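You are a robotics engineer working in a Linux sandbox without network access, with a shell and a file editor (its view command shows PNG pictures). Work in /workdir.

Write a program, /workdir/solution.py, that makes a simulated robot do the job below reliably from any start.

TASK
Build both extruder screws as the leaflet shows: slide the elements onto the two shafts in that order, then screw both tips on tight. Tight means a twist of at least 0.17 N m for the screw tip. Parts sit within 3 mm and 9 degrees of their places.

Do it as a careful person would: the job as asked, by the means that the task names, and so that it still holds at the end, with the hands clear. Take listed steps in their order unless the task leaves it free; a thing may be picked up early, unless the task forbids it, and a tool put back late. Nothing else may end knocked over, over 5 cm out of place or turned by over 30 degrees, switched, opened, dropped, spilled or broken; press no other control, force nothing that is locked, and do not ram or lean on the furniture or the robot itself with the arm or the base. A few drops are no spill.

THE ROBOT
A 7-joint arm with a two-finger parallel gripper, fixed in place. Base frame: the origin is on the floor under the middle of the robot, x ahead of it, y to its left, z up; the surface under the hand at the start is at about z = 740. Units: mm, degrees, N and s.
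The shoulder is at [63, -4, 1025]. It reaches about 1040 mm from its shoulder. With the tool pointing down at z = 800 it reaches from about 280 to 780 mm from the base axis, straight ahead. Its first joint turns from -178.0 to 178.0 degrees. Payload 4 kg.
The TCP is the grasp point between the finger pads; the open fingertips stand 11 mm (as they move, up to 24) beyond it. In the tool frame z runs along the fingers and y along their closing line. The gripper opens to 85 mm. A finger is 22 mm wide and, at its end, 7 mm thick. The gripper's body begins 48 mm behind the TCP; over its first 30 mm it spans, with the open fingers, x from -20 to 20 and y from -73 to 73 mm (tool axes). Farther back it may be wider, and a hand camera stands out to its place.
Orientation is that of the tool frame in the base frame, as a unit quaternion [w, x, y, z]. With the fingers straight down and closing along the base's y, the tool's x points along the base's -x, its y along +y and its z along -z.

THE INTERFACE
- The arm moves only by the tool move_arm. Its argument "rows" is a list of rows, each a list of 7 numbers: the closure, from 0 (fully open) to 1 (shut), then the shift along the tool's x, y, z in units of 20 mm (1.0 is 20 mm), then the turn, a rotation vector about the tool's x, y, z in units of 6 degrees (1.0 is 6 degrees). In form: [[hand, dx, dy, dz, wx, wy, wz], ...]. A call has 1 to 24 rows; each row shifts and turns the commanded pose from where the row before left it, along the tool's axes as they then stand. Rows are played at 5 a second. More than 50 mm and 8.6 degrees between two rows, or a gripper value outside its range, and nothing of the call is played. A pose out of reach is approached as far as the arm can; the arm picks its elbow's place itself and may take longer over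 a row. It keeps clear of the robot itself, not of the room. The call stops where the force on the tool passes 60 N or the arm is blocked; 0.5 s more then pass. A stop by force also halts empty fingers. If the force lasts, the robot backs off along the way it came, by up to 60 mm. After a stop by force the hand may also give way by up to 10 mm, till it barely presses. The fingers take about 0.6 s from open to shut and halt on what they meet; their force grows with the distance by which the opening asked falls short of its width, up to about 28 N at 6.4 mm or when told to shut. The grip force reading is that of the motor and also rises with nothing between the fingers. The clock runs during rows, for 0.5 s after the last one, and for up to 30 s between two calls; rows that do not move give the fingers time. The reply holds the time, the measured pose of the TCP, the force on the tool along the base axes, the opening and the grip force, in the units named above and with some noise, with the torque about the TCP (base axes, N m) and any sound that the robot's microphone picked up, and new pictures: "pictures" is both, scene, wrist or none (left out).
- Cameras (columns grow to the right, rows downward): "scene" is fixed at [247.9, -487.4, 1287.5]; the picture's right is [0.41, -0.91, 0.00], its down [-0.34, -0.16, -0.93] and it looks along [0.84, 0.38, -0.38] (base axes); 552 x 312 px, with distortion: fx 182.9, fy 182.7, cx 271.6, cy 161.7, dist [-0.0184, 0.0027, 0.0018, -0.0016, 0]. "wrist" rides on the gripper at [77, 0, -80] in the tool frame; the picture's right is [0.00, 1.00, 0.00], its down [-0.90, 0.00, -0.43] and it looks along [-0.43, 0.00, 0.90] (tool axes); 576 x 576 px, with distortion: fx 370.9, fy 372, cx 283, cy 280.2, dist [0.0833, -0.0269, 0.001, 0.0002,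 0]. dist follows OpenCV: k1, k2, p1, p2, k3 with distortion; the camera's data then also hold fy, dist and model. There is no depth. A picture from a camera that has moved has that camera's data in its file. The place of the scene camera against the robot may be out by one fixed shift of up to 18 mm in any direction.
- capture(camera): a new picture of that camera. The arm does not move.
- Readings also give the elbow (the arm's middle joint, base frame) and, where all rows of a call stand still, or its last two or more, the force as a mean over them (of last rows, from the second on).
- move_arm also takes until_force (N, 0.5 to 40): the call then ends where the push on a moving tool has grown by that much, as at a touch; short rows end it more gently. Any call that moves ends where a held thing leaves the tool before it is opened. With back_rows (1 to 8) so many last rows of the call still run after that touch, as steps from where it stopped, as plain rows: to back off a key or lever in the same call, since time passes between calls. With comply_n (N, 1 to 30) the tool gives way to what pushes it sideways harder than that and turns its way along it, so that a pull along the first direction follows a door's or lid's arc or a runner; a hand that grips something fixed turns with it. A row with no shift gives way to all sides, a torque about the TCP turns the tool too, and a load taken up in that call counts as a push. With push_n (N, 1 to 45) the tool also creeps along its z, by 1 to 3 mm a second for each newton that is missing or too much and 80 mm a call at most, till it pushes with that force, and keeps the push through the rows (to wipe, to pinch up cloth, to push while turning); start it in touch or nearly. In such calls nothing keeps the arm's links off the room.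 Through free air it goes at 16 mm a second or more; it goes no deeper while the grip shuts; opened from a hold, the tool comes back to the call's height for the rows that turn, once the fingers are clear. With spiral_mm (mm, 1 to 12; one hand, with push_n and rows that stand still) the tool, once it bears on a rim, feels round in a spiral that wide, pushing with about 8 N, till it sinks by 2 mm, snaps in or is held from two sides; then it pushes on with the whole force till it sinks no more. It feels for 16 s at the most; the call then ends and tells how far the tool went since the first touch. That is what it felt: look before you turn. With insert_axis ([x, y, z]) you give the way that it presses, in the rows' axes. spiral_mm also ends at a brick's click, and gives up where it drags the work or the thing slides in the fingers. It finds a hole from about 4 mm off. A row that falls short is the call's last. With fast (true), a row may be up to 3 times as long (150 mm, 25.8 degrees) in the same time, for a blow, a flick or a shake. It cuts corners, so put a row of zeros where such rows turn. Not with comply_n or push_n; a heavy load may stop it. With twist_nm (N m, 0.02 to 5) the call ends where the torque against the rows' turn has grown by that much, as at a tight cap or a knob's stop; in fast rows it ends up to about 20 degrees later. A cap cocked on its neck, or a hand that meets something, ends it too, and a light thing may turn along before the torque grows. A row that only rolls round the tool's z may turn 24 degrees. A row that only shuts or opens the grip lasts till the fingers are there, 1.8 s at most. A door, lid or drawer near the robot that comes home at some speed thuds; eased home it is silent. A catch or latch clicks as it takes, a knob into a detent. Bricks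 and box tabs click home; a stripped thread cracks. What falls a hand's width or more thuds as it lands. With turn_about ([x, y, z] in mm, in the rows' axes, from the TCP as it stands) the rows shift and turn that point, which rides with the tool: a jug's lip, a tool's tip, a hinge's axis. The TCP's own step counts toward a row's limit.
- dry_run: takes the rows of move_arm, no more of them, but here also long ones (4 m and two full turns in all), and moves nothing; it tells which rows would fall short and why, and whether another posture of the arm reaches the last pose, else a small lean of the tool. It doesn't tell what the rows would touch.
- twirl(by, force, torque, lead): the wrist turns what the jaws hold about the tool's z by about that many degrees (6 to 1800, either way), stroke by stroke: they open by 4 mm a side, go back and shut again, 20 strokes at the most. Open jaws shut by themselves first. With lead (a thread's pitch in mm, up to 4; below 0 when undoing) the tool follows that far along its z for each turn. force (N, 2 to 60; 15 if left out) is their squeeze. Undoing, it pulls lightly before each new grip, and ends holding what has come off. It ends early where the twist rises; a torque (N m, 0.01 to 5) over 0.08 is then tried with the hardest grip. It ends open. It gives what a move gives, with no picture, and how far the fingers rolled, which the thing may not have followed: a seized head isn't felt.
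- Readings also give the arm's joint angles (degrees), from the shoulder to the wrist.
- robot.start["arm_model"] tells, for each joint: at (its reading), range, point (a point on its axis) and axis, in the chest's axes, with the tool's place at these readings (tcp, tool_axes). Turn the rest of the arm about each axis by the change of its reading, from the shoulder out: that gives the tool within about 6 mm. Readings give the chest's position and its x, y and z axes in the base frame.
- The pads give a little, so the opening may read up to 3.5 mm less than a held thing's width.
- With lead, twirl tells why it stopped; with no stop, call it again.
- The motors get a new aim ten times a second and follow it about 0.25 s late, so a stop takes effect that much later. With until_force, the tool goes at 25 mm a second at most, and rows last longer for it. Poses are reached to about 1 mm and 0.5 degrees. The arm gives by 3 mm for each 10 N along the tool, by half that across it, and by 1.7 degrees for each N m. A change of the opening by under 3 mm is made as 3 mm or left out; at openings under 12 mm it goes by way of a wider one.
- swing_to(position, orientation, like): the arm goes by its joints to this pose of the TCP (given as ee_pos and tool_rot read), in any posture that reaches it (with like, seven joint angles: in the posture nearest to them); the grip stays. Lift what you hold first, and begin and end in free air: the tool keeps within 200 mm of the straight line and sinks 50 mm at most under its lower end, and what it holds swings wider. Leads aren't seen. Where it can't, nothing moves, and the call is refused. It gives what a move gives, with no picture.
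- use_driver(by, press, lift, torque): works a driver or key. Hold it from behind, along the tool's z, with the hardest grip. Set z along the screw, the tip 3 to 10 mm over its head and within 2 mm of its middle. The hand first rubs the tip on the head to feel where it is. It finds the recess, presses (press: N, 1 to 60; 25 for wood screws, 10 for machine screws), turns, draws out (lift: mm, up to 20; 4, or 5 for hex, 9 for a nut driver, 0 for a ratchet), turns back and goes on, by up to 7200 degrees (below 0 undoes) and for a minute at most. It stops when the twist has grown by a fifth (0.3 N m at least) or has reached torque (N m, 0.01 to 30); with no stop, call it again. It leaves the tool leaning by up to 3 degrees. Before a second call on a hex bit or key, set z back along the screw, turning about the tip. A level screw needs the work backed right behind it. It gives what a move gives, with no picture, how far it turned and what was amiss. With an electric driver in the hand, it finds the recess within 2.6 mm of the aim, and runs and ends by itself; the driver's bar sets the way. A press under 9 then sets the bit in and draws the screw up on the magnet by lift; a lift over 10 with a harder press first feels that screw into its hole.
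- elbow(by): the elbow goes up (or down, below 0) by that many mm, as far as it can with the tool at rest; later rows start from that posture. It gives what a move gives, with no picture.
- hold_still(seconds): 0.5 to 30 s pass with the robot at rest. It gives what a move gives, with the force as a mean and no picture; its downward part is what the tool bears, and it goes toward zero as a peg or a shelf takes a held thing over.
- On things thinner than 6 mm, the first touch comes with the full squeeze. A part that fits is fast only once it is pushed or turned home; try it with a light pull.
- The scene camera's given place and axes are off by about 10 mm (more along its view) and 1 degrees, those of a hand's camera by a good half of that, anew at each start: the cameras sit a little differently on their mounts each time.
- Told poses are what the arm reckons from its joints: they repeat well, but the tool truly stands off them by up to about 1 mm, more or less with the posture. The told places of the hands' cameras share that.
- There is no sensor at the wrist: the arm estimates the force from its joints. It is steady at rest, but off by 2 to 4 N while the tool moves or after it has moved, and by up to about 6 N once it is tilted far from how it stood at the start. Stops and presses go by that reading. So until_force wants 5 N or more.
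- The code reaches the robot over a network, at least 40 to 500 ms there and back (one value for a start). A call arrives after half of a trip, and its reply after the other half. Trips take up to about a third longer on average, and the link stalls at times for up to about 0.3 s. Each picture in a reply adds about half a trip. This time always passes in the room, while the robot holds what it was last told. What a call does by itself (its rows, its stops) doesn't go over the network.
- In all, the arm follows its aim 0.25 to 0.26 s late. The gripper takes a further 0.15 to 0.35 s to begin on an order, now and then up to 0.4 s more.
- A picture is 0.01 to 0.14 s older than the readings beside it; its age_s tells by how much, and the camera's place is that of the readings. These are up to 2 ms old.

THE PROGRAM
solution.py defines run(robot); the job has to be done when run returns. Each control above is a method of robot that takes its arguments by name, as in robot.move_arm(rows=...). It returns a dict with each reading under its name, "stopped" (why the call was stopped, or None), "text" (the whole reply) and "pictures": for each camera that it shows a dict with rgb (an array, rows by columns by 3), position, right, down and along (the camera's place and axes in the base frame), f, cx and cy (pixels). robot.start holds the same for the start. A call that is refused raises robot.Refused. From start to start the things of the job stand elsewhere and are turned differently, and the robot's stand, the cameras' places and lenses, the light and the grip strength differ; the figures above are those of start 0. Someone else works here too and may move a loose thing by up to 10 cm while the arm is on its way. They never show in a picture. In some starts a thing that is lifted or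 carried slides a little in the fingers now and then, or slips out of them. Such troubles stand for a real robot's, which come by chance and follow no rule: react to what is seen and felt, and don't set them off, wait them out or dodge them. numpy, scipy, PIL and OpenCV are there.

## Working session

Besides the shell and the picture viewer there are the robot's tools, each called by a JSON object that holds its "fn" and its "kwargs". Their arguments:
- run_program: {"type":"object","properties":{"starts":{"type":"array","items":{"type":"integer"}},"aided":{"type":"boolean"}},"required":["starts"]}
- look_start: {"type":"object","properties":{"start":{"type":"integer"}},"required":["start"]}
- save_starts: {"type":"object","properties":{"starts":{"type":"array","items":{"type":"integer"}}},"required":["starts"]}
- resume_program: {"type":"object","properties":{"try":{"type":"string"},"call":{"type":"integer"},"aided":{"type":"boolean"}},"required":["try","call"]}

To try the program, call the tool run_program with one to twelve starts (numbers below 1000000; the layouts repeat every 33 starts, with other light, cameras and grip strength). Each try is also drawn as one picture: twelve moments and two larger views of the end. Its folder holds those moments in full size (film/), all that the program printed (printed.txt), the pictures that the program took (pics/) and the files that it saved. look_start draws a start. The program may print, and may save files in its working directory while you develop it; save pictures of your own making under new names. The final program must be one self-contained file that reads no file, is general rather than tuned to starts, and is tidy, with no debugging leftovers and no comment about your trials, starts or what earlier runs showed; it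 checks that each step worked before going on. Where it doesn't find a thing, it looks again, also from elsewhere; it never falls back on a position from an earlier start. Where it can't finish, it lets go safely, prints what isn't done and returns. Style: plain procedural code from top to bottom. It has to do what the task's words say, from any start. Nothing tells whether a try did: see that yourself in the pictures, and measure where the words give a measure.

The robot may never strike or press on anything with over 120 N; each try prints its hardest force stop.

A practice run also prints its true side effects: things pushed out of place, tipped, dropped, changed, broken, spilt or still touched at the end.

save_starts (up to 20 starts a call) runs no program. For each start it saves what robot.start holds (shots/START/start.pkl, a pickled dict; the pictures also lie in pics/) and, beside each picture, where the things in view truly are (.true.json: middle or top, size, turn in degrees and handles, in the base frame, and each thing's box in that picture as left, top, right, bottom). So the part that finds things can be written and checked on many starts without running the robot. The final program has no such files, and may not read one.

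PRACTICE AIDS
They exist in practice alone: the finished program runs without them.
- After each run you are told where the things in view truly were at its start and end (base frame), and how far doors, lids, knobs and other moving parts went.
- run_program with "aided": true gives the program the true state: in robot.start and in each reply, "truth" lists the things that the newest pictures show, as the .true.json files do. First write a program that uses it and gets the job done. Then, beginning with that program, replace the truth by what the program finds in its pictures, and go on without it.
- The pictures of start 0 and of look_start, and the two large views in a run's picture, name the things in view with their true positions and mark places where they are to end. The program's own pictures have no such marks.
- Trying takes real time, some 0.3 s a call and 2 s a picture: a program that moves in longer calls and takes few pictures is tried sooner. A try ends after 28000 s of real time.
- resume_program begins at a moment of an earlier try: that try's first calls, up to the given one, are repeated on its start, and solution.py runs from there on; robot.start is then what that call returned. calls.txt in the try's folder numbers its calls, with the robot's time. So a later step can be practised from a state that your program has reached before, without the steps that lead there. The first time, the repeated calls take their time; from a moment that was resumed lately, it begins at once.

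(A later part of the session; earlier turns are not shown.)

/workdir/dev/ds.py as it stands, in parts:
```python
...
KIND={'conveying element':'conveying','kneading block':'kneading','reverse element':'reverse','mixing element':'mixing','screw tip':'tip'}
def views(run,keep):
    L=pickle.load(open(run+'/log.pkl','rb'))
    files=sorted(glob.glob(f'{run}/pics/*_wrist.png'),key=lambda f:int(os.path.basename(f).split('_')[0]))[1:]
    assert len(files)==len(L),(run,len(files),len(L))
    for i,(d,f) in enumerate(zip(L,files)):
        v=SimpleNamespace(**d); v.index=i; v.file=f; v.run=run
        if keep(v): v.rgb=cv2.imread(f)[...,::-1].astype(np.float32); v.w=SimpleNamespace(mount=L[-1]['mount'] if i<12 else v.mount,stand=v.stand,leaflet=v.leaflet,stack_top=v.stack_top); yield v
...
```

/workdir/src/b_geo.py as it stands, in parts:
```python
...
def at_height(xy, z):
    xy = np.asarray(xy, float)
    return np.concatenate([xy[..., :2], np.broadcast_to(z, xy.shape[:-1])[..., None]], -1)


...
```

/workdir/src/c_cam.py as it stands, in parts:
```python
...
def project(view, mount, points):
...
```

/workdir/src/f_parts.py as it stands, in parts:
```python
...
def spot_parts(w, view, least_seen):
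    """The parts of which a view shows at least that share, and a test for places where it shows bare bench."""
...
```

```bash
cd /workdir && cat src/i_*.py src/j_*.py src/k_*.py; cat dev/tail_log.py
```

```text
# ---------------------------------------------------------------- looking round

def update_map(w, view, least_seen=0.8):
    """Enters what a view shows into the list of loose parts."""
    found, is_bare = spot_parts(w, view, least_seen)
    w.parts = [part for part in w.parts if not is_bare(part.xy)]
    for new in found:
        known = next((part for part in w.parts if np.linalg.norm(part.xy - new.xy) < SAME_PLACE), None)
        if known is None:
            w.parts.append(new)
        elif new.doubt < 1.25 * known.doubt:
            known.kind, known.xy, known.doubt = new.kind, new.xy, new.doubt


def find_stand(w, first_view):
    """Looks for the stand until it is seen whole from above, and returns that view."""
    guess, _ = spot_plate(w, first_view)
    targets = [SHOULDER[:2] + 560 * direction(angle) for angle in (0, 35, 70, -35, -70)]
    while guess is not None or targets:
        for _ in range(3):
            view = look_from_above(w, targets.pop(0) if guess is None else guess[:2], by_joints=True)
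            guess, whole = spot_plate(w, view)
            if whole:
                w.stand = guess
                if fit_stand(w, [view], 12) >= 3:
                    return view
            if guess is None:
                break
        guess = None
    raise Trouble("the stand with the shafts was not found")


def survey(w, first_view):
    """Measures the stand and the camera's seat, and finds the leaflet and the parts."""
    views = [find_stand(w, first_view)]
    for uv in [(-140, 0), (-140, 260), (130, 260), (130, 0), (130, -260), (-140, -260)]:
        views.append(look_from_above(w, from_frame(w.stand, uv)))
    for turn, tilt, above_axis in [(-80, 25, 10), (-40, 0, 15), (0, 10, -5), (40, 0, 15), (80, 25, 10)]:
        views.append(look_along(w, at_height(w.stand, PLATE_Z), w.stand[2] + turn, tilt, above_axis))
    if min([fit_stand(w, views, reach) for reach in (12, 4, 3)][1:]) < 12:
        raise Trouble("the stand could not be measured")
    w.shafts, w.leaflet = from_frame(w.stand, SHAFTS), find_leaflet(w, views)
    for view in views:
        update_map(w, view)


def search_places(w):
    """Places from which the whole bench can be seen, each with the hand's heading."""
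    ahead = azimuth(w.stand)
    places = [SHOULDER[:2] + out * direction(angle) for out, apart in ((400, 36), (700, 20))
              for angle in ahead + np.arange(-(72 // apart), 72 // apart + 1) * apart]
    places += list(from_frame(w.stand, [(-90, 0), (100, 0), (0, 140), (0, -140)]))
    return [(place, azimuth(place) + turn) for place in places for turn in (0, 45 * np.sign(ahead - azimuth(place) + 0.1))]


def search(w, kind, place, heading):
    """Looks keenly for a part that is missed: also for half-hidden ones and for strays."""
    view = look_from_above(w, place, heading)
    for xy in spot_strays(w, view, kind):
        if all(np.linalg.norm(xy - part.xy) > SAME_PLACE for part in w.parts):
            w.parts.append(new_part(kind, xy, askew=True))
    update_map(w, view, least_seen=0.55)


def shows_again(w, view, part):
    """Whether a part that could not be measured is at least seen; its place is then taken from this view."""
    places = spot_strays(w, view, part.kind) + [seen.xy for seen in spot_parts(w, view, 0.55)[0]]
    xy = next((xy for xy in places if np.linalg.norm(xy - part.xy) < SAME_PLACE), None)
    if xy is not None:
        part.xy = xy
    return xy is not None or ground_z(w, part.xy) > TABLE_Z


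def look_at_shafts(w):
    """A slanted view of both shafts, always from the same place."""
    rise(w)
    set_opening(w, 42)
    side = 55 if azimuth(w.stand) < w.stand[2] else -55
    return look_along(w, at_height(w.stand, 880), azimuth(w.stand) + side, 35, 12)


# ---------------------------------------------------------------- picking and placing

def is_held(w, grasp):
    return abs(w.reading["width"] + 0.5 - grasp.width) < 3


def tcp_for_foot(grasp, xy, foot_z, heading):
    return at_height(xy, foot_z) + grasp_offset(heading, grasp.tilt, grasp.back)


def held_foot(w, grasp):
    """Where the foot of the held part is."""
    return np.array(w.reading["ee_pos"]) - grasp_offset(w.heading, grasp.tilt, grasp.back)


def choose_part(w, kind, tables, unsearched):
    """The part of a kind that is easiest to take, and the grasp for it. Searches the bench while none is at hand."""
    while True:
        choices = [(part, choose_grasp(w, part, tables)) for part in w.parts if part.kind == kind and len(part.failed) < 6]
        best = min([(part, grasp) for part, grasp in choices if grasp is not None], default=None,
                   key=lambda choice: choice[1].cost + choice[0].doubt / 2 + 8 * len(choice[0].failed))
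        if best and (len(best[0].failed) < 2 or not unsearched):
            return best
        if not unsearched:
            raise Trouble(f"no {kind} part was found within reach")
        unsearched.sort(key=lambda look: np.linalg.norm(look[0] - w.place[:2]) + 30 * abs(look[1] - azimuth(look[0])))
        search(w, kind, *unsearched.pop(0))


def hover(w, grasp, xy):
    above = at_height(tcp_for_foot(grasp, xy, TABLE_Z, grasp.heading), TRAVEL_Z)
    return travel(w, above, grasp.heading, travel_tilt(grasp.tilt))


def come_near(w, grasp, xy):
    """Brings the hand to a little above the place of a grasp."""
    return hover(w, grasp, xy) and descend(w, tcp_for_foot(grasp, xy, grasp.foot_z + 45, grasp.heading), grasp.tilt)


def pick(w, part, grasp, tables):
    """Takes a part off the bench. Returns the grasp that holds it, or None if the part wasn't taken."""
    rise(w)
    set_opening(w, grasp.opening)
    hover(w, grasp, part.xy)
    view = take_view(w)
    update_map(w, view)
    if part.kind != grasp.kind or all(p is not part for p in w.parts):
        return None
    measured = inspect_part(w, view, part)
    if not (measured or shows_again(w, view, part)):
        return None
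    part.askew = not measured or part.doubt > SURE or len(part.failed) > 2
    grasp = choose_grasp(w, part, tables)
    if grasp is None:
        return None
    set_opening(w, grasp.opening)
    if not come_near(w, grasp, part.xy):
        return None
    if stands(part):
        seen = measure_part(w, take_view(w), part.kind, part.xy, TABLE_Z, 6)
        if seen is None:
            return None
        note_sighting(part, seen)
        grasp.turn, grasp.certainty = part.yaw - grasp.heading, part.certainty
    goal = [*tcp_for_foot(grasp, part.xy, grasp.foot_z, grasp.heading), grasp.heading, grasp.tilt]
    approach = np.array([[*w.place, w.heading, w.tilt], np.add(goal, [0, 0, 34, 0, 0]), goal])
    if not follow(w, approach, 5, 1, until_force=8):
        return None
    set_opening(w, 0)
    if not stands(part):
        grasp.width = max(w.reading["width"], 11.0)
    if not is_held(w, grasp):
        set_opening(w, grasp.opening)
        return None
    w.parts, grasp.top = [p for p in w.parts if p is not part], part.top @ w.axes
    rise(w)
    return grasp


def set_aside(w, grasp):
    """Stands the held part on an open piece of the bench, where it can be taken in any way. False if it got lost."""
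    spots = np.array([SHOULDER[:2] + out * direction(azimuth(w.stand) + angle)
                      for out in range(400, 581, 20) for angle in range(-40, 41, 2)])
    others = np.array([part.xy for part in w.parts] + [SHOULDER[:2]])
    free = np.linalg.norm(spots[:, None] - others, axis=-1).min(1)
    off_stand = np.linalg.norm(spots[:, None] - from_frame(w.stand, SHAFTS), axis=-1).min(1)
    score = np.minimum(free, 90) + np.minimum(off_stand, 170) - np.linalg.norm(spots - w.place[:2], axis=1) / 20
    while np.isfinite(score.max()):
        part = new_part(grasp.kind, spots[np.argmax(score)])
        score[np.linalg.norm(spots - part.xy, axis=1) < 40] = -np.inf
        options = clear_grasps(w, part, all_round(part.xy), grasp.release_tilt, grasp.back, grasp.width)
        release = min(options, key=lambda option: option.cost, default=None)
        if release and come_near(w, release, part.xy) and lower(w, release, part.xy, TABLE_Z - 1, 3) < TABLE_Z + 12:
            set_opening(w, release.opening)
            part.top = w.axes @ grasp.top
            w.parts.append(part)
            return True
        if not is_held(w, grasp):
            return False
    raise Trouble("no free place was found to set a part down")


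def measure_in_hand(w, grasp):
    """Corrects the grasp by where the held part is seen to be. Tells whether it is the right way up."""
    foot, view = held_foot(w, grasp), take_view(w)
    seen = measure_part(w, view, grasp.kind, foot[:2], foot[2], 6)
    if seen is None:
        return True
    if is_upside_down(w, view, grasp.kind, seen, foot[2] + HEIGHT[grasp.kind]):
        grasp.top = -w.axes[2]
        return False
    part = SimpleNamespace(yaw=grasp.turn + w.heading, certainty=grasp.certainty)
    note_sighting(part, seen)
    grasp.back += (part.xy - foot[:2]) @ direction(w.heading)
    grasp.turn, grasp.certainty = part.yaw - w.heading, part.certainty
    return True


# ---------------------------------------------------------------- the elements

def lower(w, grasp, xy, foot_z, step):
    """Lowers the held part until its foot is at that height or something bears it. Returns the height reached."""
    goal = tcp_for_foot(grasp, xy, foot_z, w.heading)
    path = [w.place, at_height(goal, max(w.place[2] - 2, goal[2])), goal]
    follow(w, np.array([[*place, w.heading, w.tilt] for place in path]), step, 0, until_force=8)
    return held_foot(w, grasp)[2]


def go_over_shaft(w, grasp, shaft, heading):
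    return travel(w, at_height(tcp_for_foot(grasp, w.shafts[shaft], 0, heading), TRAVEL_Z), heading, grasp.tilt)


def is_over_shaft(w, grasp, shaft):
    return np.linalg.norm(held_foot(w, grasp)[:2] - w.shafts[shaft]) < 25


def find_shaft_end(w, grasp, shaft, heading):
    """Feels round for the place where the held element sinks over the shaft's end. Tells whether it did."""
    for offset in [(0, 0), (2.5, 0), (-2.5, 0), (0, 2.5), (0, -2.5), (5, 0), (-5, 0)]:
        xy = from_frame(np.array([*w.shafts[shaft], heading]), offset)
        above = tcp_for_foot(grasp, xy, SHAFT_TOP_Z + 7, heading)
        if not (is_held(w, grasp) and move(w, above, heading, step=20, settle=1)):
            return False
        if lower(w, grasp, xy, HEX_TOP_Z - 16, 2) < SHAFT_TOP_Z - 3.5:
            return True
        move(w, w.place + [0, 0, 7])
    return False


def slide_down(w, grasp, shaft, heading, depth):
    """Works the held element from the shaft's end onto the hexagon and down it. Tells whether it went on."""
    seat = w.stack_top[shaft]
    for twist in (0, 8, -8, 16, -16, 24, -24):
        foot = held_foot(w, grasp)
        if foot[2] < HEX_TOP_Z - 9 or not is_held(w, grasp):
            break
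        move(w, tcp_for_foot(grasp, foot, foot[2] + 1, heading + twist), heading + twist)
        lower(w, grasp, foot[:2], HEX_TOP_Z - 22, 2)
    foot = held_foot(w, grasp)
    if foot[2] > HEX_TOP_Z - 9 or not is_held(w, grasp):
        return False
    lower(w, grasp, foot[:2], max(depth, seat + 6), 5)
    w.shafts[shaft] = (w.shafts[shaft] + held_foot(w, grasp)[:2]) / 2
    if depth <= seat:
        lower(w, grasp, foot[:2], seat - 8, 2)
    set_opening(w, grasp.opening)
    return True


def grip_on_shaft(w, grasp, shaft, heading, foot_z):
    """Takes hold again of a part that hangs on a shaft. Tells whether it is held."""
    rise(w)
    set_opening(w, grasp.opening)
    go_over_shaft(w, grasp, shaft, heading)
    lower(w, grasp, w.shafts[shaft], foot_z, 5)
    set_opening(w, 0)
    if not is_held(w, grasp):
        set_opening(w, grasp.opening)
    return is_held(w, grasp)


def thread_element(w, grasp, shaft, table):
    """Slides the held element down a shaft and looks whether it has landed. Tells whether it is in place."""
    _, heading, depth = threading_plan(w, table, grasp.kind, grasp.turn)
    go_over_shaft(w, grasp, shaft, heading)
    went_on = find_shaft_end(w, grasp, shaft, heading) and slide_down(w, grasp, shaft, heading, depth)
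    for _ in range(3):
        if is_held(w, grasp) or not is_over_shaft(w, grasp, shaft):
            return False
        view = look_at_shafts(w)
        foot_z = new_foot_on_shaft(w, w.shafts_view, view, shaft)
        if foot_z is None and not went_on:
            return False
        if foot_z is None or foot_z == w.stack_top[shaft]:
            w.shafts_view = view
            return True
        if grip_on_shaft(w, grasp, shaft, heading, max(foot_z, depth)):
            went_on = slide_down(w, grasp, shaft, heading, depth)
    raise Trouble(f"a {grasp.kind} element hangs on shaft {shaft + 1}")


# ---------------------------------------------------------------- the tips

def holds_against_pull(w):
    """Whether the gripped tip stays put under a light pull."""
    start, before = w.place, w.robot.hold_still(seconds=0.5)["ft_force"][2]
    move(w, start + [0, 0, 6], step=3)
    pull = before - w.reading["ft_force"][2]
    move(w, start, step=3)
    return pull > 4


def start_thread(w, grasp, shaft):
    """Sets the held tip on the shaft's end and gives it a first turn. Tells whether the thread has taken."""
    xy, ahead = w.shafts[shaft], azimuth(w.shafts[shaft])
    go_over_shaft(w, grasp, shaft, ahead + 80)
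    if is_held(w, grasp) and move(w, tcp_for_foot(grasp, xy, SHAFT_TOP_Z + 7, w.heading), step=20, settle=1):
        if lower(w, grasp, xy, HEX_TOP_Z - 4, 2) > SHAFT_TOP_Z - 3.5 and is_held(w, grasp):
            w.reading = w.robot.move_arm(rows=[[w.closure, 0, 0, 0, 0, 0, 0]] * 2, push_n=8, spiral_mm=4)
            adopt_measured_pose(w)
    if not is_held(w, grasp):
        if not (is_over_shaft(w, grasp, shaft) and grip_on_shaft(w, grasp, shaft, ahead + 80, HEX_TOP_Z + 4)):
            return False
    move(w, w.place - [0, 0, 2.5], ahead - 80, 0.0)
    return is_held(w, grasp) and holds_against_pull(w)


def regrip_tip(w, grasp, shaft, heading):
    """Lets go of the tip, turns the hand back to that heading and centres it."""
    roll(w, grasp.opening, heading)
    move(w, tcp_for_foot(grasp, w.shafts[shaft], HEX_TOP_Z + 0.5, heading), heading, 0.0)


def screw_tip(w, grasp, shaft):
    """Screws the held tip onto a shaft until the twist shows it tight. Tells whether it went on."""
    if not start_thread(w, grasp, shaft):
        return False
    ahead, grasp.back = azimuth(w.shafts[shaft]), 0.0
    for _ in range(8):
        regrip_tip(w, grasp, shaft, ahead + 120)
        roll(w, 0, ahead - 120)
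        if w.reading["width"] < 5:
            return False
    for limit in [{}] + [{"twist_nm": TIGHT}] * 8:
        regrip_tip(w, grasp, shaft, ahead + 50)
        set_opening(w, 0)
        move(w, w.place, ahead - 50, **limit)
        if "torque grew" in (w.reading["stopped"] or ""):
            break
    else:
        w.doubts.append(f"the tip of shaft {shaft + 1} was not felt to be tight")
    set_opening(w, grasp.opening)
    return True


# ---------------------------------------------------------------- the job

def fit_part(w, kind, shaft):
    """Gets one part of that kind onto a shaft."""
    tables = {} if kind == "tip" else {tilt: threading_table(w, shaft, tilt) for tilt in TILTS if 20 < tilt <= 35}
    unsearched = search_places(w)
    for _ in range(30):
        part, plan = choose_part(w, kind, tables, unsearched)
        grasp = pick(w, part, plan, tables)
        if grasp is None:
            part.failed.append(plan)
            continue
        if grasp.direct and is_held(w, grasp) and measure_in_hand(w, grasp):
            if screw_tip(w, grasp, shaft) if kind == "tip" else thread_element(w, grasp, shaft, tables[grasp.tilt]):
                w.stack_top[shaft] += HEIGHT[kind]
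                return
        if not (is_held(w, grasp) and set_aside(w, grasp)):
            search(w, kind, w.place, None)
        unsearched = search_places(w)
    raise Trouble(f"the {kind} part would not go onto its shaft")


def stand_clear(w):
    """Sets down whatever the hand still holds, and lifts the hand."""
    if w.closure == 1 and w.reading["width"] > 5:
        move(w, at_height(w.place, TABLE_Z + 20), step=5, until_force=8)
        set_opening(w, w.reading["width"] + 13)
    rise(w)


def run(robot):
    first_view = make_view(robot.start["pictures"]["wrist"], robot.start)
    w = SimpleNamespace(robot=robot, reading=robot.start, closure=0.0, mount=np.zeros(6), stand=None, leaflet=None,
                        camera_in_tool=(first_view.place - first_view.tcp) @ first_view.tool,
                        shafts=None, shafts_view=None, stack_top=[SEAT_Z, SEAT_Z], parts=[], doubts=[])
    adopt_measured_pose(w)
    steps = [(kind, shaft) for kind in ORDER + ["tip"] for shaft in (0, 1)]
    try:
        survey(w, first_view)
        w.shafts_view = look_at_shafts(w)
        while steps:
            fit_part(w, *steps[0])
            steps.pop(0)
    except (Trouble, robot.Refused) as trouble:
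        print(f"Stopped: {trouble}.")
    stand_clear(w)
    undone = [f"{kind} on shaft {shaft + 1}" for kind, shaft in steps] + w.doubts
    print("Not done: " + "; ".join(undone) if undone else "Both screws are built and their tips are tight.")


import pickle,sys,time
LOG=[]; T0=time.time()
KIND={'conveying element':'conveying','kneading block':'kneading','reverse element':'reverse','mixing element':'mixing','screw tip':'tip'}
def _tag(skip=('g','follow','move','take_view','<module>','run','_run','_tag','wrapped')):
    f=sys._getframe(1); tag=[]
    while f and len(tag)<3:
        if f.f_code.co_name not in skip: tag.append(f.f_code.co_name)
        f=f.f_back
    return tag
class Spy:
    def __init__(s,robot): s.r=robot; s.start=robot.start; s.Refused=robot.Refused; s.truth=robot.start.get('truth'); s.n=0
    def __getattr__(s,name):
        f=getattr(s.r,name)
        def g(**kw):
            r=f(**kw); s.n+=1
            if r.get('truth') is not None: s.truth=r['truth']
            if name!='capture':
                ex=[l for l in r['text'].split('\n') if l.split(':')[0] not in ('time','ee_pos','tool_rot','ft_force','ft_torque','width','gripper_force','joint angles','elbow','chest position','chest axes',"joints allow a turn about the tool's z of",'mean force')]
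                R=measured_axes(r)
                TR.write('%d %s %s t%s r%.1f %s h%.0f t%.0f F%s Tz%s w%s g%s j%s %s %s %s\n'%(s.n,'' if name=='move_arm' else name,'<'.join(_tag()[:2]),r.get('time'),time.time()-T0,r.get('ee_pos'),np.degrees(np.arctan2(R[0,1],-R[1,1])),np.degrees(np.arctan2(R[2,0],-R[2,2])),r.get('ft_force'),r.get('ft_torque')[2],r.get('width'),r.get('gripper_force'),np.round(r.get('joint angles',[0])).astype(int).tolist(),{k:v for k,v in kw.items() if k not in('rows','position','orientation','like')} or '',r.get('stopped') or '',(ex or '') if name!='elbow' else ''))
                if {'screw_tip','start_thread'}&set(_tag()) and s.truth: TR.write('      tip %s\n'%[(t['yaw'],t['centre'][2]) for t in s.truth if t['name']=='screw tip' and np.linalg.norm(np.array(t['centre'])-r['ee_pos'])<45])
                pass; TR.flush()
            return r
        return g
_take_view=take_view
def take_view(w):
    v=_take_view(w); d=dict(vars(v)); d['rgb']=None
    d.update(tag=_tag(),truth=w.robot.truth,n=w.robot.n,mount=np.array(w.mount),stand=w.stand,leaflet=w.leaflet,stack_top=list(w.stack_top),joints=w.reading['joint angles'],heading=w.heading,tilt=w.tilt,calls=[])
    near=[(KIND[t['name']],t['centre'],t['yaw'],t['tilt']) for t in w.robot.truth or [] if t['name'] in KIND and np.linalg.norm(np.array(t['centre'])-v.tcp)<45]
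    TR.write('%d VIEW %d %s %s\n'%(w.robot.n,len(LOG),'<'.join(d['tag'][:2]),near or ''))
    LOG.append(d); v.index=len(LOG)-1; v.truth=w.robot.truth; return v
def spy_on(name,show=lambda a,r:''):
    f=globals()[name]
    def wrapped(*a,**k):
        r=f(*a,**k); TR.write('   # %s %s\n'%(name,show(a,r))); return r
    globals()[name]=wrapped
def _g(o): return o and 'h%.0f t%.0f->%.0f back%.1f cost%.1f direct%d'%(o.heading,o.tilt,o.release_tilt,o.back,o.cost,o.direct)
spy_on('choose_part',lambda a,r:'%s %s doubt%.1f %s'%(a[1],np.round(r[0].xy),r[0].doubt,_g(r[1])))
spy_on('pick',lambda a,r:_g(r))
spy_on('survey',lambda a,r:'%s %s %s'%(np.round(a[0].stand,1),np.round(a[0].mount,2),sorted(p.kind[0] for p in a[0].parts)))
spy_on('fit_part',lambda a,r:'%s %s DONE'%a[1:])
_run=run
def run(robot):
    global TR
    TR=open('trace.txt','w'); t0=time.time()
    try: _run(Spy(robot))
    finally:
        TR.write('cpu %.0f real %.0f\n'%(time.process_time(),time.time()-t0)); TR.close(); pickle.dump(LOG,open('log.pkl','wb'))
_measure_part=measure_part
def measure_part(w,view,kind,xy,foot_z,reach):
    r=_measure_part(w,view,kind,xy,foot_z,reach)
    LOG[view.index]['calls'].append((kind,np.array(xy),foot_z,reach))
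    T=[t for t in view.truth or [] if t['name'] in KIND and np.linalg.norm(t['centre'][:2]-xy)<18 and abs(t['foot_top_z'][0]-foot_z)<20]
    TR.write('   # measure %s %s z%.1f -> %s  TRUE %s\n'%(kind,np.round(xy,1),foot_z,r and '%s yaw%.1f c%.2f s%.2f'%(np.round(r.xy,1),r.yaw,r.certainty,r.bore),[(KIND[t['name']],t['centre'],t['yaw'],t['tilt']) for t in T]))
    return r
spy_on('new_foot_on_shaft',lambda a,r:'%s seat%.0f'%(r,a[0].stack_top[a[3]]))
spy_on('measure_lying',lambda a,r:'%s'%(r,))
spy_on('start_thread',lambda a,r:r)
spy_on('slide_down',lambda a,r:'%s seat%.0f foot%s shafts%s'%(r,a[0].stack_top[a[2]],np.round(held_foot(a[0],a[1]),1),np.round(a[0].shafts[a[2]],1)))
spy_on('is_upside_down',lambda a,r:r)
spy_on('spot_strays',lambda a,r:np.round(r).tolist())
spy_on('inspect_part',lambda a,r:'ok%d axis%s TRUE %s'%(r,a[2].axis,[(KIND[t['name']],t['centre'],t['tilt']) for t in a[1].truth or [] if t['name'] in KIND and np.linalg.norm(t['centre'][:2]-a[2].xy)<25 and t['centre'][2]<790]))
spy_on('shows_again',lambda a,r:'%s %s'%(r,np.round(a[2].xy)))
```

```bash
cd /workdir && ls runs | tail -15; cat dev/tr.sh; cat dev/e_drop.py; grep -n "DONE\|DROP\|choose_part" runs/036*_7/trace.txt | tail -50 | cut -c1-200
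```

```text
035_start31
035_start5
035_start7
035_start8
035_start9
036_start11
036_start12
036_start13
036_start14
036_start18
036_start22
036_start30
036_start5
036_start6
036_start7
#!/bin/bash
# usage: tr.sh run from-regex to-regex
awk -v a="$2" -v b="$3" '$0~a{f=1} f{print} f&&$0~b&&$0!~a{exit}' runs/$1/trace.txt | grep -v '^      tip' | sed -E 's/ Tz\S+//; s/ j\[[^]]*\]//; s/ r[0-9.]+ / /; s/; the commanded pose.*//; s/np.float64//g; s/\{.until_force.: 8\}//; s/ +$//' | cut -c1-${4:-175}

_survey=survey
def survey(w,first_view):
    _survey(w,first_view); rng=np.random.default_rng(int(abs(first_view.rgb.mean())*100))
    kinds=list(rng.permutation(['conveying','kneading','tip','reverse','mixing']))
    tables={tilt: threading_table(w, 0, tilt) for tilt in TILTS if 20 < tilt <= 35}
    for kind,where in zip(kinds,['leaflet','plate','side','part','side']):
        c=[(p,choose_grasp(w,p,tables)) for p in w.parts if p.kind==kind]
        part,g=min([x for x in c if x[1]],key=lambda x:x[1].cost)
        g=pick(w,part,g,tables)
        if not g or not is_held(w,g): continue
        z=TRAVEL_Z
        if where=='leaflet': xy=from_frame(w.leaflet,[rng.uniform(-6,14),rng.uniform(-190,190)])
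        elif where=='plate': xy=from_frame(w.stand,[rng.choice([-1,1])*rng.uniform(22,34),rng.choice([-1,0,0,1])*rng.uniform(75,82)+rng.uniform(-8,8)])
        elif where=='side': xy=from_frame(w.stand,[rng.choice([-1,1])*rng.uniform(47,56),rng.uniform(-90,90)])
        else: xy=w.parts[rng.integers(len(w.parts))].xy+direction(rng.uniform(0,360))*rng.uniform(12,22)
        q=new_part(kind,xy); best=None
        for zz in (790,820,860,900,965):
            O=[]
            for t in (35.,43.):
                H=all_round(xy); pl,ax,cost=pose_costs(xy,zz,H,t,0.)
                room=clearance(w,pl[:,None]+np.vstack([finger_points(45),body_points()])@ax.transpose(0,2,1),shaft_columns(w))
                O+=[(c+rng.uniform(0,2),h,t) for c,h,r in zip(cost,H,room) if r>8 and c<3]
            if O: best=min(O); break
        if best is None: best,zz=(0,azimuth(xy),35.),965
        _,g.heading,g.tilt=best; g.back=0.
        hover(w,g,xy)
        if zz<900: descend(w,tcp_for_foot(g,xy,zz,g.heading),g.tilt)
        set_opening(w,45); w.robot.hold_still(seconds=1.5)
        v=look_from_above(w,xy); update_map(w,v)
        TR.write('   # DROPPED %s %s %s %s\n'%(kind,where,xy.round(),[(t['centre'],t['tilt']) for t in v.truth if KIND.get(t['name'])==kind and np.linalg.norm(t['centre'][:2]-xy)<110]))
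    TR.write('   # HARNESS END\n')grep: runs/036*_7/trace.txt: No such file or directory
```

```bash
cd /workdir && grep -n "DONE\|DROP\|choose_part\|# pick\|shows_again\|inspect" runs/036_start7/trace.txt | tail -70 | cut -c1-220; cat runs/036_start7/printed.txt | tail
```

```text
731:   # choose_part conveying [ 280. -247.] doubt3.8 h62 t35->35 back0.0 cost1.7 direct1
738:   # inspect_part ok1 axisNone TRUE []
745:   # pick None
746:   # choose_part conveying [ 281. -334.] doubt4.6 h-96 t0->0 back0.0 cost14.0 direct0
752:   # inspect_part ok0 axisNone TRUE []
754:   # shows_again False [ 281. -334.]
755:   # pick None
756:   # choose_part conveying [694.  -4.] doubt11.7 h-0 t-10->-10 back-8.0 cost33.6 direct0
762:   # inspect_part ok0 axisNone TRUE []
764:   # shows_again False [694.  -4.]
765:   # pick None
766:   # choose_part conveying [ 281. -334.] doubt4.6 h-16 t0->0 back0.0 cost14.0 direct0
772:   # inspect_part ok0 axisNone TRUE []
774:   # shows_again False [ 281. -334.]
775:   # pick None
776:   # choose_part conveying [ 281. -334.] doubt4.6 h9 t35->35 back0.0 cost14.2 direct0
781:   # inspect_part ok0 axisNone TRUE []
783:   # shows_again False [ 281. -334.]
784:   # pick None
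785:   # choose_part conveying [ 280. -240.] doubt3.8 h-48 t0->0 back0.0 cost15.0 direct0
791:   # inspect_part ok0 axisNone TRUE []
793:   # shows_again False [ 280. -240.]
794:   # pick None
795:   # choose_part conveying [695.  -4.] doubt10.6 h-0 t-10->-10 back-8.0 cost39.5 direct0
801:   # inspect_part ok0 axisNone TRUE []
803:   # shows_again False [695.  -4.]
804:   # pick None
805:   # choose_part conveying [694.  -4.] doubt11.7 h-0 t-10->-10 back-8.0 cost39.6 direct0
810:   # inspect_part ok0 axisNone TRUE []
812:   # shows_again False [694.  -4.]
813:   # pick None
814:   # choose_part conveying [ 281. -334.] doubt4.6 h-136 t0->0 back0.0 cost14.4 direct0
820:   # inspect_part ok0 axisNone TRUE []
822:   # shows_again False [ 281. -334.]
823:   # pick None
824:   # choose_part conveying [ 280. -240.] doubt3.8 h-88 t0->0 back0.0 cost15.0 direct0
829:   # inspect_part ok1 axisNone TRUE []
835:   # pick None
836:   # choose_part conveying [695.  -4.] doubt10.6 h-0 t-10->-10 back-8.0 cost45.5 direct0
843:   # inspect_part ok0 axisNone TRUE []
845:   # shows_again False [695.  -4.]
846:   # pick None
847:   # choose_part conveying [694.  -4.] doubt11.7 h-0 t-10->-10 back-8.0 cost45.6 direct0
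852:   # inspect_part ok0 axisNone TRUE []
854:   # shows_again False [694.  -4.]
855:   # pick None
856:   # choose_part conveying [695.  -4.] doubt10.6 h-0 t-10->-10 back-8.0 cost51.5 direct0
861:   # inspect_part ok0 axisNone TRUE []
863:   # shows_again False [695.  -4.]
864:   # pick None
865:   # choose_part conveying [694.  -4.] doubt11.7 h-0 t-10->-10 back-8.0 cost51.6 direct0
870:   # inspect_part ok0 axisNone TRUE []
872:   # shows_again False [694.  -4.]
873:   # pick None
874:   # choose_part conveying [695.  -4.] doubt10.6 h5 t-10->-10 back-11.0 cost57.4 direct0
879:   # inspect_part ok0 axisNone TRUE []
881:   # shows_again False [695.  -4.]
882:   # pick None
883:   # choose_part conveying [694.  -4.] doubt11.7 h5 t-10->-10 back-11.0 cost57.5 direct0
888:   # inspect_part ok0 axisNone TRUE []
890:   # shows_again False [694.  -4.]
891:   # pick None
892:   # choose_part conveying [695.  -4.] doubt10.6 h-5 t-10->-10 back-11.0 cost62.5 direct0
897:   # inspect_part ok0 axisNone TRUE []
899:   # shows_again False [695.  -4.]
900:   # pick None
901:   # choose_part conveying [694.  -4.] doubt11.7 h-5 t-10->-10 back-11.0 cost62.5 direct0
906:   # inspect_part ok0 axisNone TRUE []
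908:   # shows_again False [694.  -4.]
909:   # pick None
Stopped: no conveying part was found within reach.
Not done: conveying on shaft 1; conveying on shaft 2; tip on shaft 1; tip on shaft 2
```

```bash
cd /workdir && grep -n "DONE\|DROP\|choose_part\|# pick\|shows_again\|inspect\|survey" runs/036_start7/trace.txt | head -130 | cut -c1-200; ls runs/036_start7 runs/036_start7/pics | head -30
```

```text
5:5 VIEW 1 look_from_above<survey 
7:7 VIEW 2 look_from_above<survey 
9:9 VIEW 3 look_from_above<survey 
11:11 VIEW 4 look_from_above<survey 
13:13 VIEW 5 look_from_above<survey 
15:15 VIEW 6 look_from_above<survey 
17:17 VIEW 7 look_along<survey 
19:19 VIEW 8 look_along<survey 
21:21 VIEW 9 look_along<survey 
23:23 VIEW 10 look_along<survey 
25:25 VIEW 11 look_along<survey 
26:   # survey [ 6.411e+02 -5.030e+01  1.000e-01] [ -6.91 -10.45  -1.04   0.4    0.28   0.41] ['c', 'c', 'c', 'c', 'c', 'c', 'c', 'k', 'k', 'k', 'k', 'm', 'm', 'r', 'r', 't', 't']
29:28 VIEW 12 pick<survey 
31:   # inspect_part ok1 axisNone TRUE [('mixing', [598.0, 111.0, 748.0], 0)]
34:31 VIEW 13 pick<survey 
36:32  pick<survey t62.0 r53.4 [595.7, 103.9, 768.8] h67 t35 F[0.0, -1.5, 0.0] Tz0.31 w42.4 g0.0 j[-24, 53, -26, 102, -35, 23, 108] {'until_force': 8}  
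39:   # pick h67 t35->35 back0.0 cost0.2 direct1
41:36  descend<survey t71.0 r58.6 [842.3, 56.1, 817.0] h4 t35 F[1.1, -1.0, -0.2] Tz0.3 w28.9 g24.7 j[10, 57, 12, 69, -26, 21, 19]   
42:37  set_opening<survey t72.7 r59.6 [842.6, 56.2, 818.2] h4 t35 F[1.2, -1.0, 0.3] Tz0.29 w45.5 g0.1 j[10, 57, 12, 69, -26, 21, 19]   
43:38 hold_still survey<_run_code t75.1 r60.4 [842.5, 56.2, 818.0] h4 t35 F[1.2, -1.0, 0.2] Tz0.3 w45.5 g0.0 j[10, 57, 12, 69, -26, 21, 19] {'seconds': 1.5}  
46:41 VIEW 14 look_from_above<survey 
47:   # DROPPED mixing leaflet [850.  57.] []
50:44 VIEW 15 pick<survey 
52:   # inspect_part ok1 axisNone TRUE [('conveying', [687.0, -324.0, 753.0], 0)]
55:47 VIEW 16 pick<survey 
57:48  pick<survey t100.5 r87.6 [686.3, -317.4, 767.9] h-77 t35 F[3.9, -0.6, 1.8] Tz-0.18 w42.4 g0.0 j[11, 72, 56, 72, -33, 38, -46] {'until_force': 8}  
60:   # pick h-77 t35->35 back0.0 cost0.4 direct1
63:53  descend<survey t114.0 r96.4 [667.4, 39.2, 816.9] h-87 t43 F[5.6, 0.3, 0.5] Tz-0.4 w28.3 g24.9 j[35, 66, 31, 58, 14, 72, -112]   
64:54  set_opening<survey t115.7 r98.0 [667.5, 39.3, 817.9] h-87 t43 F[5.5, 0.3, 1.2] Tz-0.33 w45.5 g0.1 j[35, 66, 31, 58, 14, 72, -111]   
65:55 hold_still survey<_run_code t118.1 r99.2 [667.4, 39.2, 817.8] h-87 t43 F[5.5, 0.3, 1.2] Tz-0.33 w45.5 g0.2 j[35, 66, 31, 58, 14, 72, -111] {'seconds': 1.5}  
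68:58 VIEW 17 look_from_above<survey 
69:   # DROPPED conveying plate [667.  31.] []
72:61 VIEW 18 pick<survey 
75:   # inspect_part ok1 axisNone TRUE [('tip', [621.0, 164.0, 754.0], 0)]
78:64 VIEW 19 pick<survey 
80:65  pick<survey t137.9 r113.3 [621.9, 164.2, 766.3] h16 t0 F[0.4, -0.3, 0.6] Tz0.16 w37.7 g0.1 j[14, 54, -3, 75, 3, 51, -2] {'until_force': 8}  
83:   # pick h16 t0->0 back0.0 cost0.0 direct1
85:69  descend<survey t146.6 r119.6 [587.5, -15.2, 817.0] h54 t43 F[0.1, -0.6, -1.0] Tz0.32 w23.7 g25.3 j[-57, 60, -52, 106, 2, 19, 79]   
86:70  set_opening<survey t148.3 r120.6 [587.6, -15.3, 817.2] h54 t43 F[0.2, -0.6, -0.5] Tz0.32 w44.7 g0.1 j[-57, 60, -52, 106, 2, 19, 79]   
87:71 hold_still survey<_run_code t150.7 r121.7 [587.6, -15.3, 817.2] h54 t43 F[0.2, -0.6, -0.5] Tz0.33 w44.7 g0.0 j[-57, 60, -52, 106, 2, 19, 79] {'seconds': 1.5}  
91:75 VIEW 20 look_from_above<survey 
92:   # DROPPED tip side [593. -10.] [([502.0, 44.0, 750.0], 121)]
95:78 VIEW 21 pick<survey 
97:   # inspect_part ok1 axisNone TRUE [('kneading', [741.0, 287.0, 750.0], 0)]
100:81 VIEW 22 pick<survey 
102:82  pick<survey t175.6 r136.6 [739.6, 279.9, 767.8] h78 t35 F[-0.2, -0.6, 0.2] Tz0.21 w42.1 g0.2 j[-4, 72, -36, 56, 1, 45, 72] {'until_force': 8}  
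105:   # pick h78 t35->35 back0.0 cost0.5 direct1
107:86  descend<survey t184.8 r143.5 [655.7, 297.0, 817.4] h-9 t35 F[1.7, -1.2, -0.8] Tz0.34 w28.3 g25.3 j[55, 52, 29, 89, 11, 19, -58]   
108:87  set_opening<survey t186.6 r144.4 [655.8, 297.0, 817.6] h-9 t35 F[1.7, -1.2, -0.2] Tz0.33 w45.5 g0.2 j[55, 52, 29, 89, 11, 19, -58]   
109:88 hold_still survey<_run_code t189.0 r145.3 [655.8, 297.0, 817.6] h-9 t35 F[1.7, -1.1, -0.2] Tz0.34 w45.5 g0.1 j[55, 52, 29, 89, 11, 19, -58] {'seconds': 1.5}  
112:91 VIEW 23 look_from_above<survey 
113:   # DROPPED kneading part [662. 296.] [([654.0, 245.0, 750.0], 180)]
116:94 VIEW 24 pick<survey 
118:   # inspect_part ok1 axisNone TRUE [('reverse', [665.0, 313.0, 747.0], 0)]
121:97 VIEW 25 pick<survey 
123:98  pick<survey t208.0 r157.3 [659.1, 314.0, 768.4] h-13 t35 F[1.8, 0.3, 0.1] Tz0.2 w42.4 g0.1 j[56, 59, 29, 84, 11, 20, -66] {'until_force': 8}  
126:   # pick h-13 t35->35 back0.0 cost0.1 direct1
128:102  descend<survey t219.0 r163.7 [586.7, -91.8, 817.2] h56 t42 F[0.1, -0.9, -0.6] Tz0.29 w28.9 g24.5 j[-61, 60, -49, 97, -3, 32, 91]   
129:103  set_opening<survey t220.7 r164.5 [586.2, -93.0, 817.3] h56 t42 F[0.5, -1.2, -0.1] Tz0.29 w44.7 g0.2 j[-61, 60, -49, 97, -3, 33, 91]   
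130:104 hold_still survey<_run_code t223.1 r165.3 [586.2, -92.9, 817.2] h56 t42 F[0.5, -1.2, -0.1] Tz0.29 w44.7 g0.1 j[-61, 60, -49, 97, -3, 33, 91] {'seconds': 1.5}  
133:107 VIEW 26 look_from_above<survey 
134:   # DROPPED reverse side [591. -84.] [([524.0, -76.0, 747.0], 180)]
139:   # choose_part conveying [747. 159.] doubt1.1 h-22 t35->35 back0.0 cost0.1 direct1
143:   # inspect_part ok1 axisNone TRUE [('conveying', [748.0, 159.0, 753.0], 0)]
152:   # pick h78 t35->35 back0.0 cost0.4 direct1
166:   # fit_part conveying 0 DONE
167:   # choose_part conveying [ 549. -360.] doubt1.3 h-86 t35->35 back0.0 cost0.1 direct1
172:   # inspect_part ok1 axisNone TRUE [('conveying', [548.0, -360.0, 753.0], 0)]
181:   # pick h-106 t35->35 back0.0 cost0.5 direct1
196:   # fit_part conveying 1 DONE
197:   # choose_part kneading [781. -33.] doubt1.0 h-38 t35->35 back0.0 cost0.1 direct1
201:   # inspect_part ok1 axisNone TRUE [('kneading', [779.0, -33.0, 750.0], 0)]
210:   # pick h47 t35->35 back0.0 cost1.6 direct1
224:   # fit_part kneading 0 DONE
225:   # choose_part kneading [656. 245.] doubt1.3 h67 t35->35 back0.0 cost0.1 direct1
229:   # inspect_part ok1 axisNone TRUE [('kneading', [654.0, 245.0, 750.0], 180)]
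237:   # pick h62 t35->35 back0.0 cost1.5 direct1
245:   # choose_part kneading [ 585. -209.] doubt1.6 h-77 t35->35 back0.0 cost0.2 direct1
250:   # inspect_part ok1 axisNone TRUE [('kneading', [583.0, -209.0, 750.0], 0)]
258:   # pick h33 t35->35 back0.0 cost0.2 direct1
272:   # fit_part kneading 1 DONE
273:   # choose_part reverse [ 464. -186.] doubt1.8 h-90 t35->35 back0.0 cost0.3 direct1
277:   # inspect_part ok1 axisNone TRUE [('reverse', [463.0, -185.0, 747.0], 0)]
286:   # pick h45 t35->35 back0.0 cost0.5 direct1
302:   # fit_part reverse 0 DONE
303:   # choose_part reverse [525. -76.] doubt1.4 h-114 t35->35 back4.0 cost7.2 direct1
308:   # inspect_part ok1 axisNone TRUE [('reverse', [524.0, -76.0, 747.0], 180)]
317:   # pick h-114 t35->35 back4.0 cost9.5 direct1
339:   # fit_part reverse 1 DONE
340:   # choose_part conveying [ 552. -116.] doubt1.1 h-73 t35->35 back0.0 cost0.2 direct1
344:   # inspect_part ok1 axisNone TRUE [('conveying', [551.0, -116.0, 753.0], 0)]
353:   # pick h-73 t35->35 back0.0 cost0.8 direct1
358:   # choose_part conveying [540. -45.] doubt1.3 h-65 t35->35 back0.0 cost0.2 direct1
363:   # inspect_part ok1 axisNone TRUE [('conveying', [538.0, -44.0, 753.0], 0)]
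371:   # pick h-65 t35->35 back0.0 cost1.1 direct1
386:   # fit_part conveying 0 DONE
387:   # choose_part conveying [ 560. -119.] doubt1.2 h42 t35->35 back4.0 cost1.3 direct1
392:   # inspect_part ok1 axisNone TRUE [('conveying', [559.0, -119.0, 753.0], 0)]
400:   # pick h32 t35->35 back0.0 cost1.5 direct1
415:   # fit_part conveying 1 DONE
416:   # choose_part mixing [732.  52.] doubt1.5 h-36 t35->35 back0.0 cost0.1 direct1
420:   # inspect_part ok1 axisNone TRUE [('mixing', [731.0, 53.0, 748.0], 0)]
429:   # pick h-35 t35->35 back0.0 cost0.2 direct1
444:   # fit_part mixing 0 DONE
445:   # choose_part mixing [486.  34.] doubt1.8 h40 t28->28 back0.0 cost3.9 direct1
450:   # inspect_part ok1 axisNone TRUE [('mixing', [479.0, 33.0, 748.0], 0), ('tip', [502.0, 44.0, 750.0], 121)]
458:   # pick h44 t28->28 back0.0 cost3.2 direct1
473:   # fit_part mixing 1 DONE
474:   # choose_part kneading [ 774. -142.] doubt1.5 h-1 t28->28 back0.0 cost1.8 direct1
478:   # inspect_part ok1 axisNone TRUE [('kneading', [772.0, -142.0, 750.0], 0)]
486:   # pick h-16 t21->21 back0.0 cost2.0 direct1
501:   # fit_part kneading 0 DONE
502:   # choose_part kneading [603. 209.] doubt1.8 h-34 t43->-40 back0.0 cost2.1 direct0
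507:   # inspect_part ok1 axisNone TRUE [('kneading', [602.0, 208.0, 750.0], 180)]
516:   # pick h-34 t43->-40 back0.0 cost2.1 direct0
520:   # choose_part kneading [529.  40.] doubt2.0 h-105 t35->35 back0.0 cost1.8 direct1
525:   # inspect_part ok1 axisNone TRUE [('kneading', [526.0, 38.0, 750.0], 0)]
533:   # pick h40 t28->28 back0.0 cost2.4 direct1
548:   # fit_part kneading 1 DONE
549:   # choose_part conveying [ 722. -112.] doubt9.1 h-95 t35->35 back0.0 cost11.4 direct1
555:   # inspect_part ok0 axisNone TRUE [('conveying', [716.0, -132.0, 753.0], 0)]
557:   # shows_again False [ 722. -112.]
558:   # pick None
559:   # choose_part conveying [ 722. -112.] doubt9.1 h-95 t28->28 back0.0 cost17.3 direct1
565:   # inspect_part ok0 axisNone TRUE [('conveying', [716.0, -132.0, 753.0], 0)]
567:   # shows_again False [ 722. -112.]
568:   # pick None
569:   # choose_part conveying [694.  -8.] doubt12.3 h-1 t-10->-10 back-11.0 cost35.8 direct0
574:   # inspect_part ok0 axisNone TRUE []
576:   # shows_again False [694.  -8.]
runs/036_start7:
calls.txt
film
film.png
log.pkl
pics
printed.txt
solution.py
trace.txt

runs/036_start7/pics:
000_scene.json
000_scene.png
000_wrist.json
000_wrist.png
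004_wrist.json
004_wrist.png
006_wrist.json
006_wrist.png
009_wrist.json
009_wrist.png
011_wrist.json
011_wrist.png
014_wrist.json
014_wrist.png
016_wrist.json
016_wrist.png
019_wrist.json
019_wrist.png
021_wrist.json
```

```bash
cd /workdir && sed -n 549,735p runs/036_start7/trace.txt | grep "#\|VIEW" | cut -c1-170 | head -120; cat dev/ds.py
```

```text
   # choose_part conveying [ 722. -112.] doubt9.1 h-95 t35->35 back0.0 cost11.4 direct1
384 VIEW 85 pick<fit_part 
   # measure conveying [ 722.1 -111.9] z740.0 -> None  TRUE []
   # measure_lying None
   # inspect_part ok0 axisNone TRUE [('conveying', [716.0, -132.0, 753.0], 0)]
   # spot_strays []
   # shows_again False [ 722. -112.]
   # pick None
   # choose_part conveying [ 722. -112.] doubt9.1 h-95 t28->28 back0.0 cost17.3 direct1
387 VIEW 86 pick<fit_part 
   # measure conveying [ 722.1 -111.9] z740.0 -> None  TRUE []
   # measure_lying None
   # inspect_part ok0 axisNone TRUE [('conveying', [716.0, -132.0, 753.0], 0)]
   # spot_strays []
   # shows_again False [ 722. -112.]
   # pick None
   # choose_part conveying [694.  -8.] doubt12.3 h-1 t-10->-10 back-11.0 cost35.8 direct0
389 VIEW 87 pick<fit_part 
   # measure conveying [693.7  -7.8] z740.0 -> None  TRUE []
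   # measure_lying None
   # inspect_part ok0 axisNone TRUE []
   # spot_strays []
   # shows_again False [694.  -8.]
   # pick None
391 VIEW 88 look_from_above<search 
   # spot_strays []
393 VIEW 89 look_from_above<search 
   # spot_strays []
395 VIEW 90 look_from_above<search 
   # spot_strays []
397 VIEW 91 look_from_above<search 
   # spot_strays []
399 VIEW 92 look_from_above<search 
   # spot_strays []
401 VIEW 93 look_from_above<search 
   # spot_strays []
403 VIEW 94 look_from_above<search 
   # spot_strays []
405 VIEW 95 look_from_above<search 
   # spot_strays []
407 VIEW 96 look_from_above<search 
   # spot_strays []
409 VIEW 97 look_from_above<search 
   # spot_strays []
411 VIEW 98 look_from_above<search 
   # spot_strays []
413 VIEW 99 look_from_above<search 
   # spot_strays []
415 VIEW 100 look_from_above<search 
   # spot_strays []
   # choose_part conveying [ 280. -247.] doubt3.8 h-123 t35->35 back0.0 cost0.4 direct1
417 VIEW 101 pick<fit_part 
   # measure conveying [ 280.2 -246.7] z740.0 -> None  TRUE []
   # measure_lying None
   # inspect_part ok0 axisNone TRUE []
   # spot_strays []
   # shows_again False [ 280. -247.]
   # pick None
   # choose_part conveying [ 280. -247.] doubt3.8 h27 t35->35 back0.0 cost0.4 direct1
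419 VIEW 102 pick<fit_part 
   # measure conveying [ 280.2 -246.7] z740.0 -> None  TRUE []
   # measure_lying None
   # inspect_part ok0 axisNone TRUE []
   # spot_strays []
   # shows_again False [ 280. -247.]
   # pick None
422 VIEW 103 look_from_above<search 
   # spot_strays []
424 VIEW 104 look_from_above<search 
   # spot_strays []
426 VIEW 105 look_from_above<search 
   # spot_strays []
   # choose_part conveying [ 283. -331.] doubt4.6 h-121 t35->35 back0.0 cost0.2 direct1
428 VIEW 106 pick<fit_part 
   # measure conveying [ 282.6 -331.2] z740.0 -> [ 276.  -328.5] yaw121.2 c0.05 s0.12  TRUE []
   # measure_lying None
   # inspect_part ok1 axisNone TRUE []
   # pick None
437 VIEW 107 look_from_above<search 
   # spot_strays []
439 VIEW 108 look_from_above<search 
   # spot_strays []
441 VIEW 109 look_from_above<search 
   # spot_strays []
443 VIEW 110 look_from_above<search 
   # spot_strays []
445 VIEW 111 look_from_above<search 
   # spot_strays []
447 VIEW 112 look_from_above<search 
   # spot_strays []
449 VIEW 113 look_from_above<search 
   # spot_strays []
451 VIEW 114 look_from_above<search 
   # spot_strays []
453 VIEW 115 look_from_above<search 
   # spot_strays []
455 VIEW 116 look_from_above<search 
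   # spot_strays []
457 VIEW 117 look_from_above<search 
   # spot_strays []
459 VIEW 118 look_from_above<search 
   # spot_strays []
461 VIEW 119 look_from_above<search 
   # spot_strays []
463 VIEW 120 look_from_above<search 
   # spot_strays []
465 VIEW 121 look_from_above<search 
   # spot_strays []
467 VIEW 122 look_from_above<search 
   # spot_strays []
   # choose_part conveying [ 280. -247.] doubt3.8 h-158 t35->35 back0.0 cost1.7 direct1
471 VIEW 123 pick<fit_part 
   # measure conveying [ 280.2 -246.7] z740.0 -> None  TRUE []
   # measure_lying None
   # inspect_part ok0 axisNone TRUE []
   # spot_strays []
   # shows_again False [ 280. -247.]
   # pick None
   # choose_part conveying [ 276. -328.] doubt4.6 h-57 t0->0 back0.0 cost14.0 direct0
474 VIEW 124 pick<fit_part 
from ld import *
KIND={'conveying element':'conveying','kneading block':'kneading','reverse element':'reverse','mixing element':'mixing','screw tip':'tip'}
def views(run,keep):
    L=pickle.load(open(run+'/log.pkl','rb'))
    files=sorted(glob.glob(f'{run}/pics/*_wrist.png'),key=lambda f:int(os.path.basename(f).split('_')[0]))[1:]
    assert len(files)==len(L),(run,len(files),len(L))
    for i,(d,f) in enumerate(zip(L,files)):
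        v=SimpleNamespace(**d); v.index=i; v.file=f; v.run=run
        if keep(v): v.rgb=cv2.imread(f)[...,::-1].astype(np.float32); v.w=SimpleNamespace(mount=L[-1]['mount'] if i<12 else v.mount,stand=v.stand,leaflet=v.leaflet,stack_top=v.stack_top); yield v
def cases(runs):
    for run in runs:
        for v in views(run,lambda v:v.calls or (v.tag[0] in('thread_element','screw_tip') and v.tcp[2]>985)):
            if v.calls:
                kind,xy,z,reach=v.calls[0][:4]; phase='hand' if z>800 else 'hover' if v.tcp[2]>950 else 'near'
            else: xy=v.tcp[:2]; z=v.tcp[2]-27; phase='shaft'; kind=None
            T=[t for t in v.truth or [] if t['name'] in KIND and np.linalg.norm(t['centre'][:2]-xy)<18 and abs(t['foot_top_z'][0]-z)<20]
            if T:
                t=T[0]; yield SimpleNamespace(v=v,kind=KIND[t['name']],phase=phase,guess=xy if phase!='shaft' else np.array(t['centre'][:2]),z=z,xy=np.array(t['centre'][:2]),yaw=t['yaw'],tz=t['foot_top_z'][0],tilt=t['tilt'])
RUNS=['runs/018_start10']+sorted(glob.glob('runs/022_*'))
```

```bash
cd /workdir && cat > dev/t50.py <<'E'
import sys; sys.path.insert(0,'dev')
from ds import *
ims=[]
for v in views('runs/036_start7',lambda v:v.index in (85,86,88,89,90,91)):
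    parts,_=spot_parts(v.w,v,0.55)
    im=np.ascontiguousarray(v.rgb[...,::-1]).astype(np.uint8)
    p=project(v,v.w.mount,np.array([716,-132,753.])); cv2.circle(im,tuple(int(x) for x in p),30,(0,255,0),1)
    for q in parts:
        p=project(v,v.w.mount,at_height(q.xy,753)); cv2.circle(im,tuple(int(x) for x in p),4,(0,0,255),-1)
    print(v.index,[(q.kind,q.xy.round(),round(q.doubt,1)) for q in parts],[(KIND[t['name']],t['centre'],t['tilt']) for t in v.truth if t['name'] in KIND and t['centre'][2]<780])
    ims.append(im)
cv2.imwrite('/tmp/o.png',np.vstack([np.hstack(ims[:3]),np.hstack(ims[3:])]))
E
python3 dev/t50.py
```

```text
85 [('conveying', array([696., -25.]), np.float64(10.9)), ('tip', array([ 699., -266.]), np.float64(1.6)), ('conveying', array([ 717., -133.]), np.float64(0.9))] [('conveying', [716.0, -132.0, 753.0], 0), ('conveying', [928.0, 404.0, 755.0], 90), ('tip', [497.0, 14.0, 750.0], 121), ('tip', [697.0, -267.0, 754.0], 0)]
86 [('tip', array([496.,   8.]), np.float64(5.1)), ('conveying', array([696., -17.]), np.float64(10.2)), ('tip', array([ 698., -266.]), np.float64(1.5)), ('conveying', array([ 716., -133.]), np.float64(1.0))] [('conveying', [716.0, -132.0, 753.0], 0), ('conveying', [928.0, 404.0, 755.0], 90), ('tip', [497.0, 14.0, 750.0], 121), ('tip', [697.0, -267.0, 754.0], 0)]
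88 [('tip', array([496.,   9.]), np.float64(5.5)), ('conveying', array([695., -27.]), np.float64(9.8)), ('tip', array([ 698., -265.]), np.float64(2.1)), ('conveying', array([ 717., -132.]), np.float64(1.5))] [('conveying', [716.0, -132.0, 753.0], 0), ('conveying', [928.0, 404.0, 755.0], 90), ('tip', [497.0, 14.0, 750.0], 121), ('tip', [697.0, -267.0, 754.0], 0)]
89 [('tip', array([496.,  10.]), np.float64(1.4))] [('conveying', [716.0, -132.0, 753.0], 0), ('conveying', [928.0, 404.0, 755.0], 90), ('tip', [497.0, 14.0, 750.0], 121), ('tip', [697.0, -267.0, 754.0], 0)]
90 [('tip', array([496.,  10.]), np.float64(1.3))] [('conveying', [716.0, -132.0, 753.0], 0), ('conveying', [928.0, 404.0, 755.0], 90), ('tip', [497.0, 14.0, 750.0], 121), ('tip', [697.0, -267.0, 754.0], 0)]
91 [('tip', array([497.,  12.]), np.float64(1.9)), ('conveying', array([690., -85.]), np.float64(14.9)), ('conveying', array([ 716., -132.]), np.float64(2.2))] [('conveying', [716.0, -132.0, 753.0], 0), ('conveying', [928.0, 404.0, 755.0], 90), ('tip', [497.0, 14.0, 750.0], 121), ('tip', [697.0, -267.0, 754.0], 0)]
```

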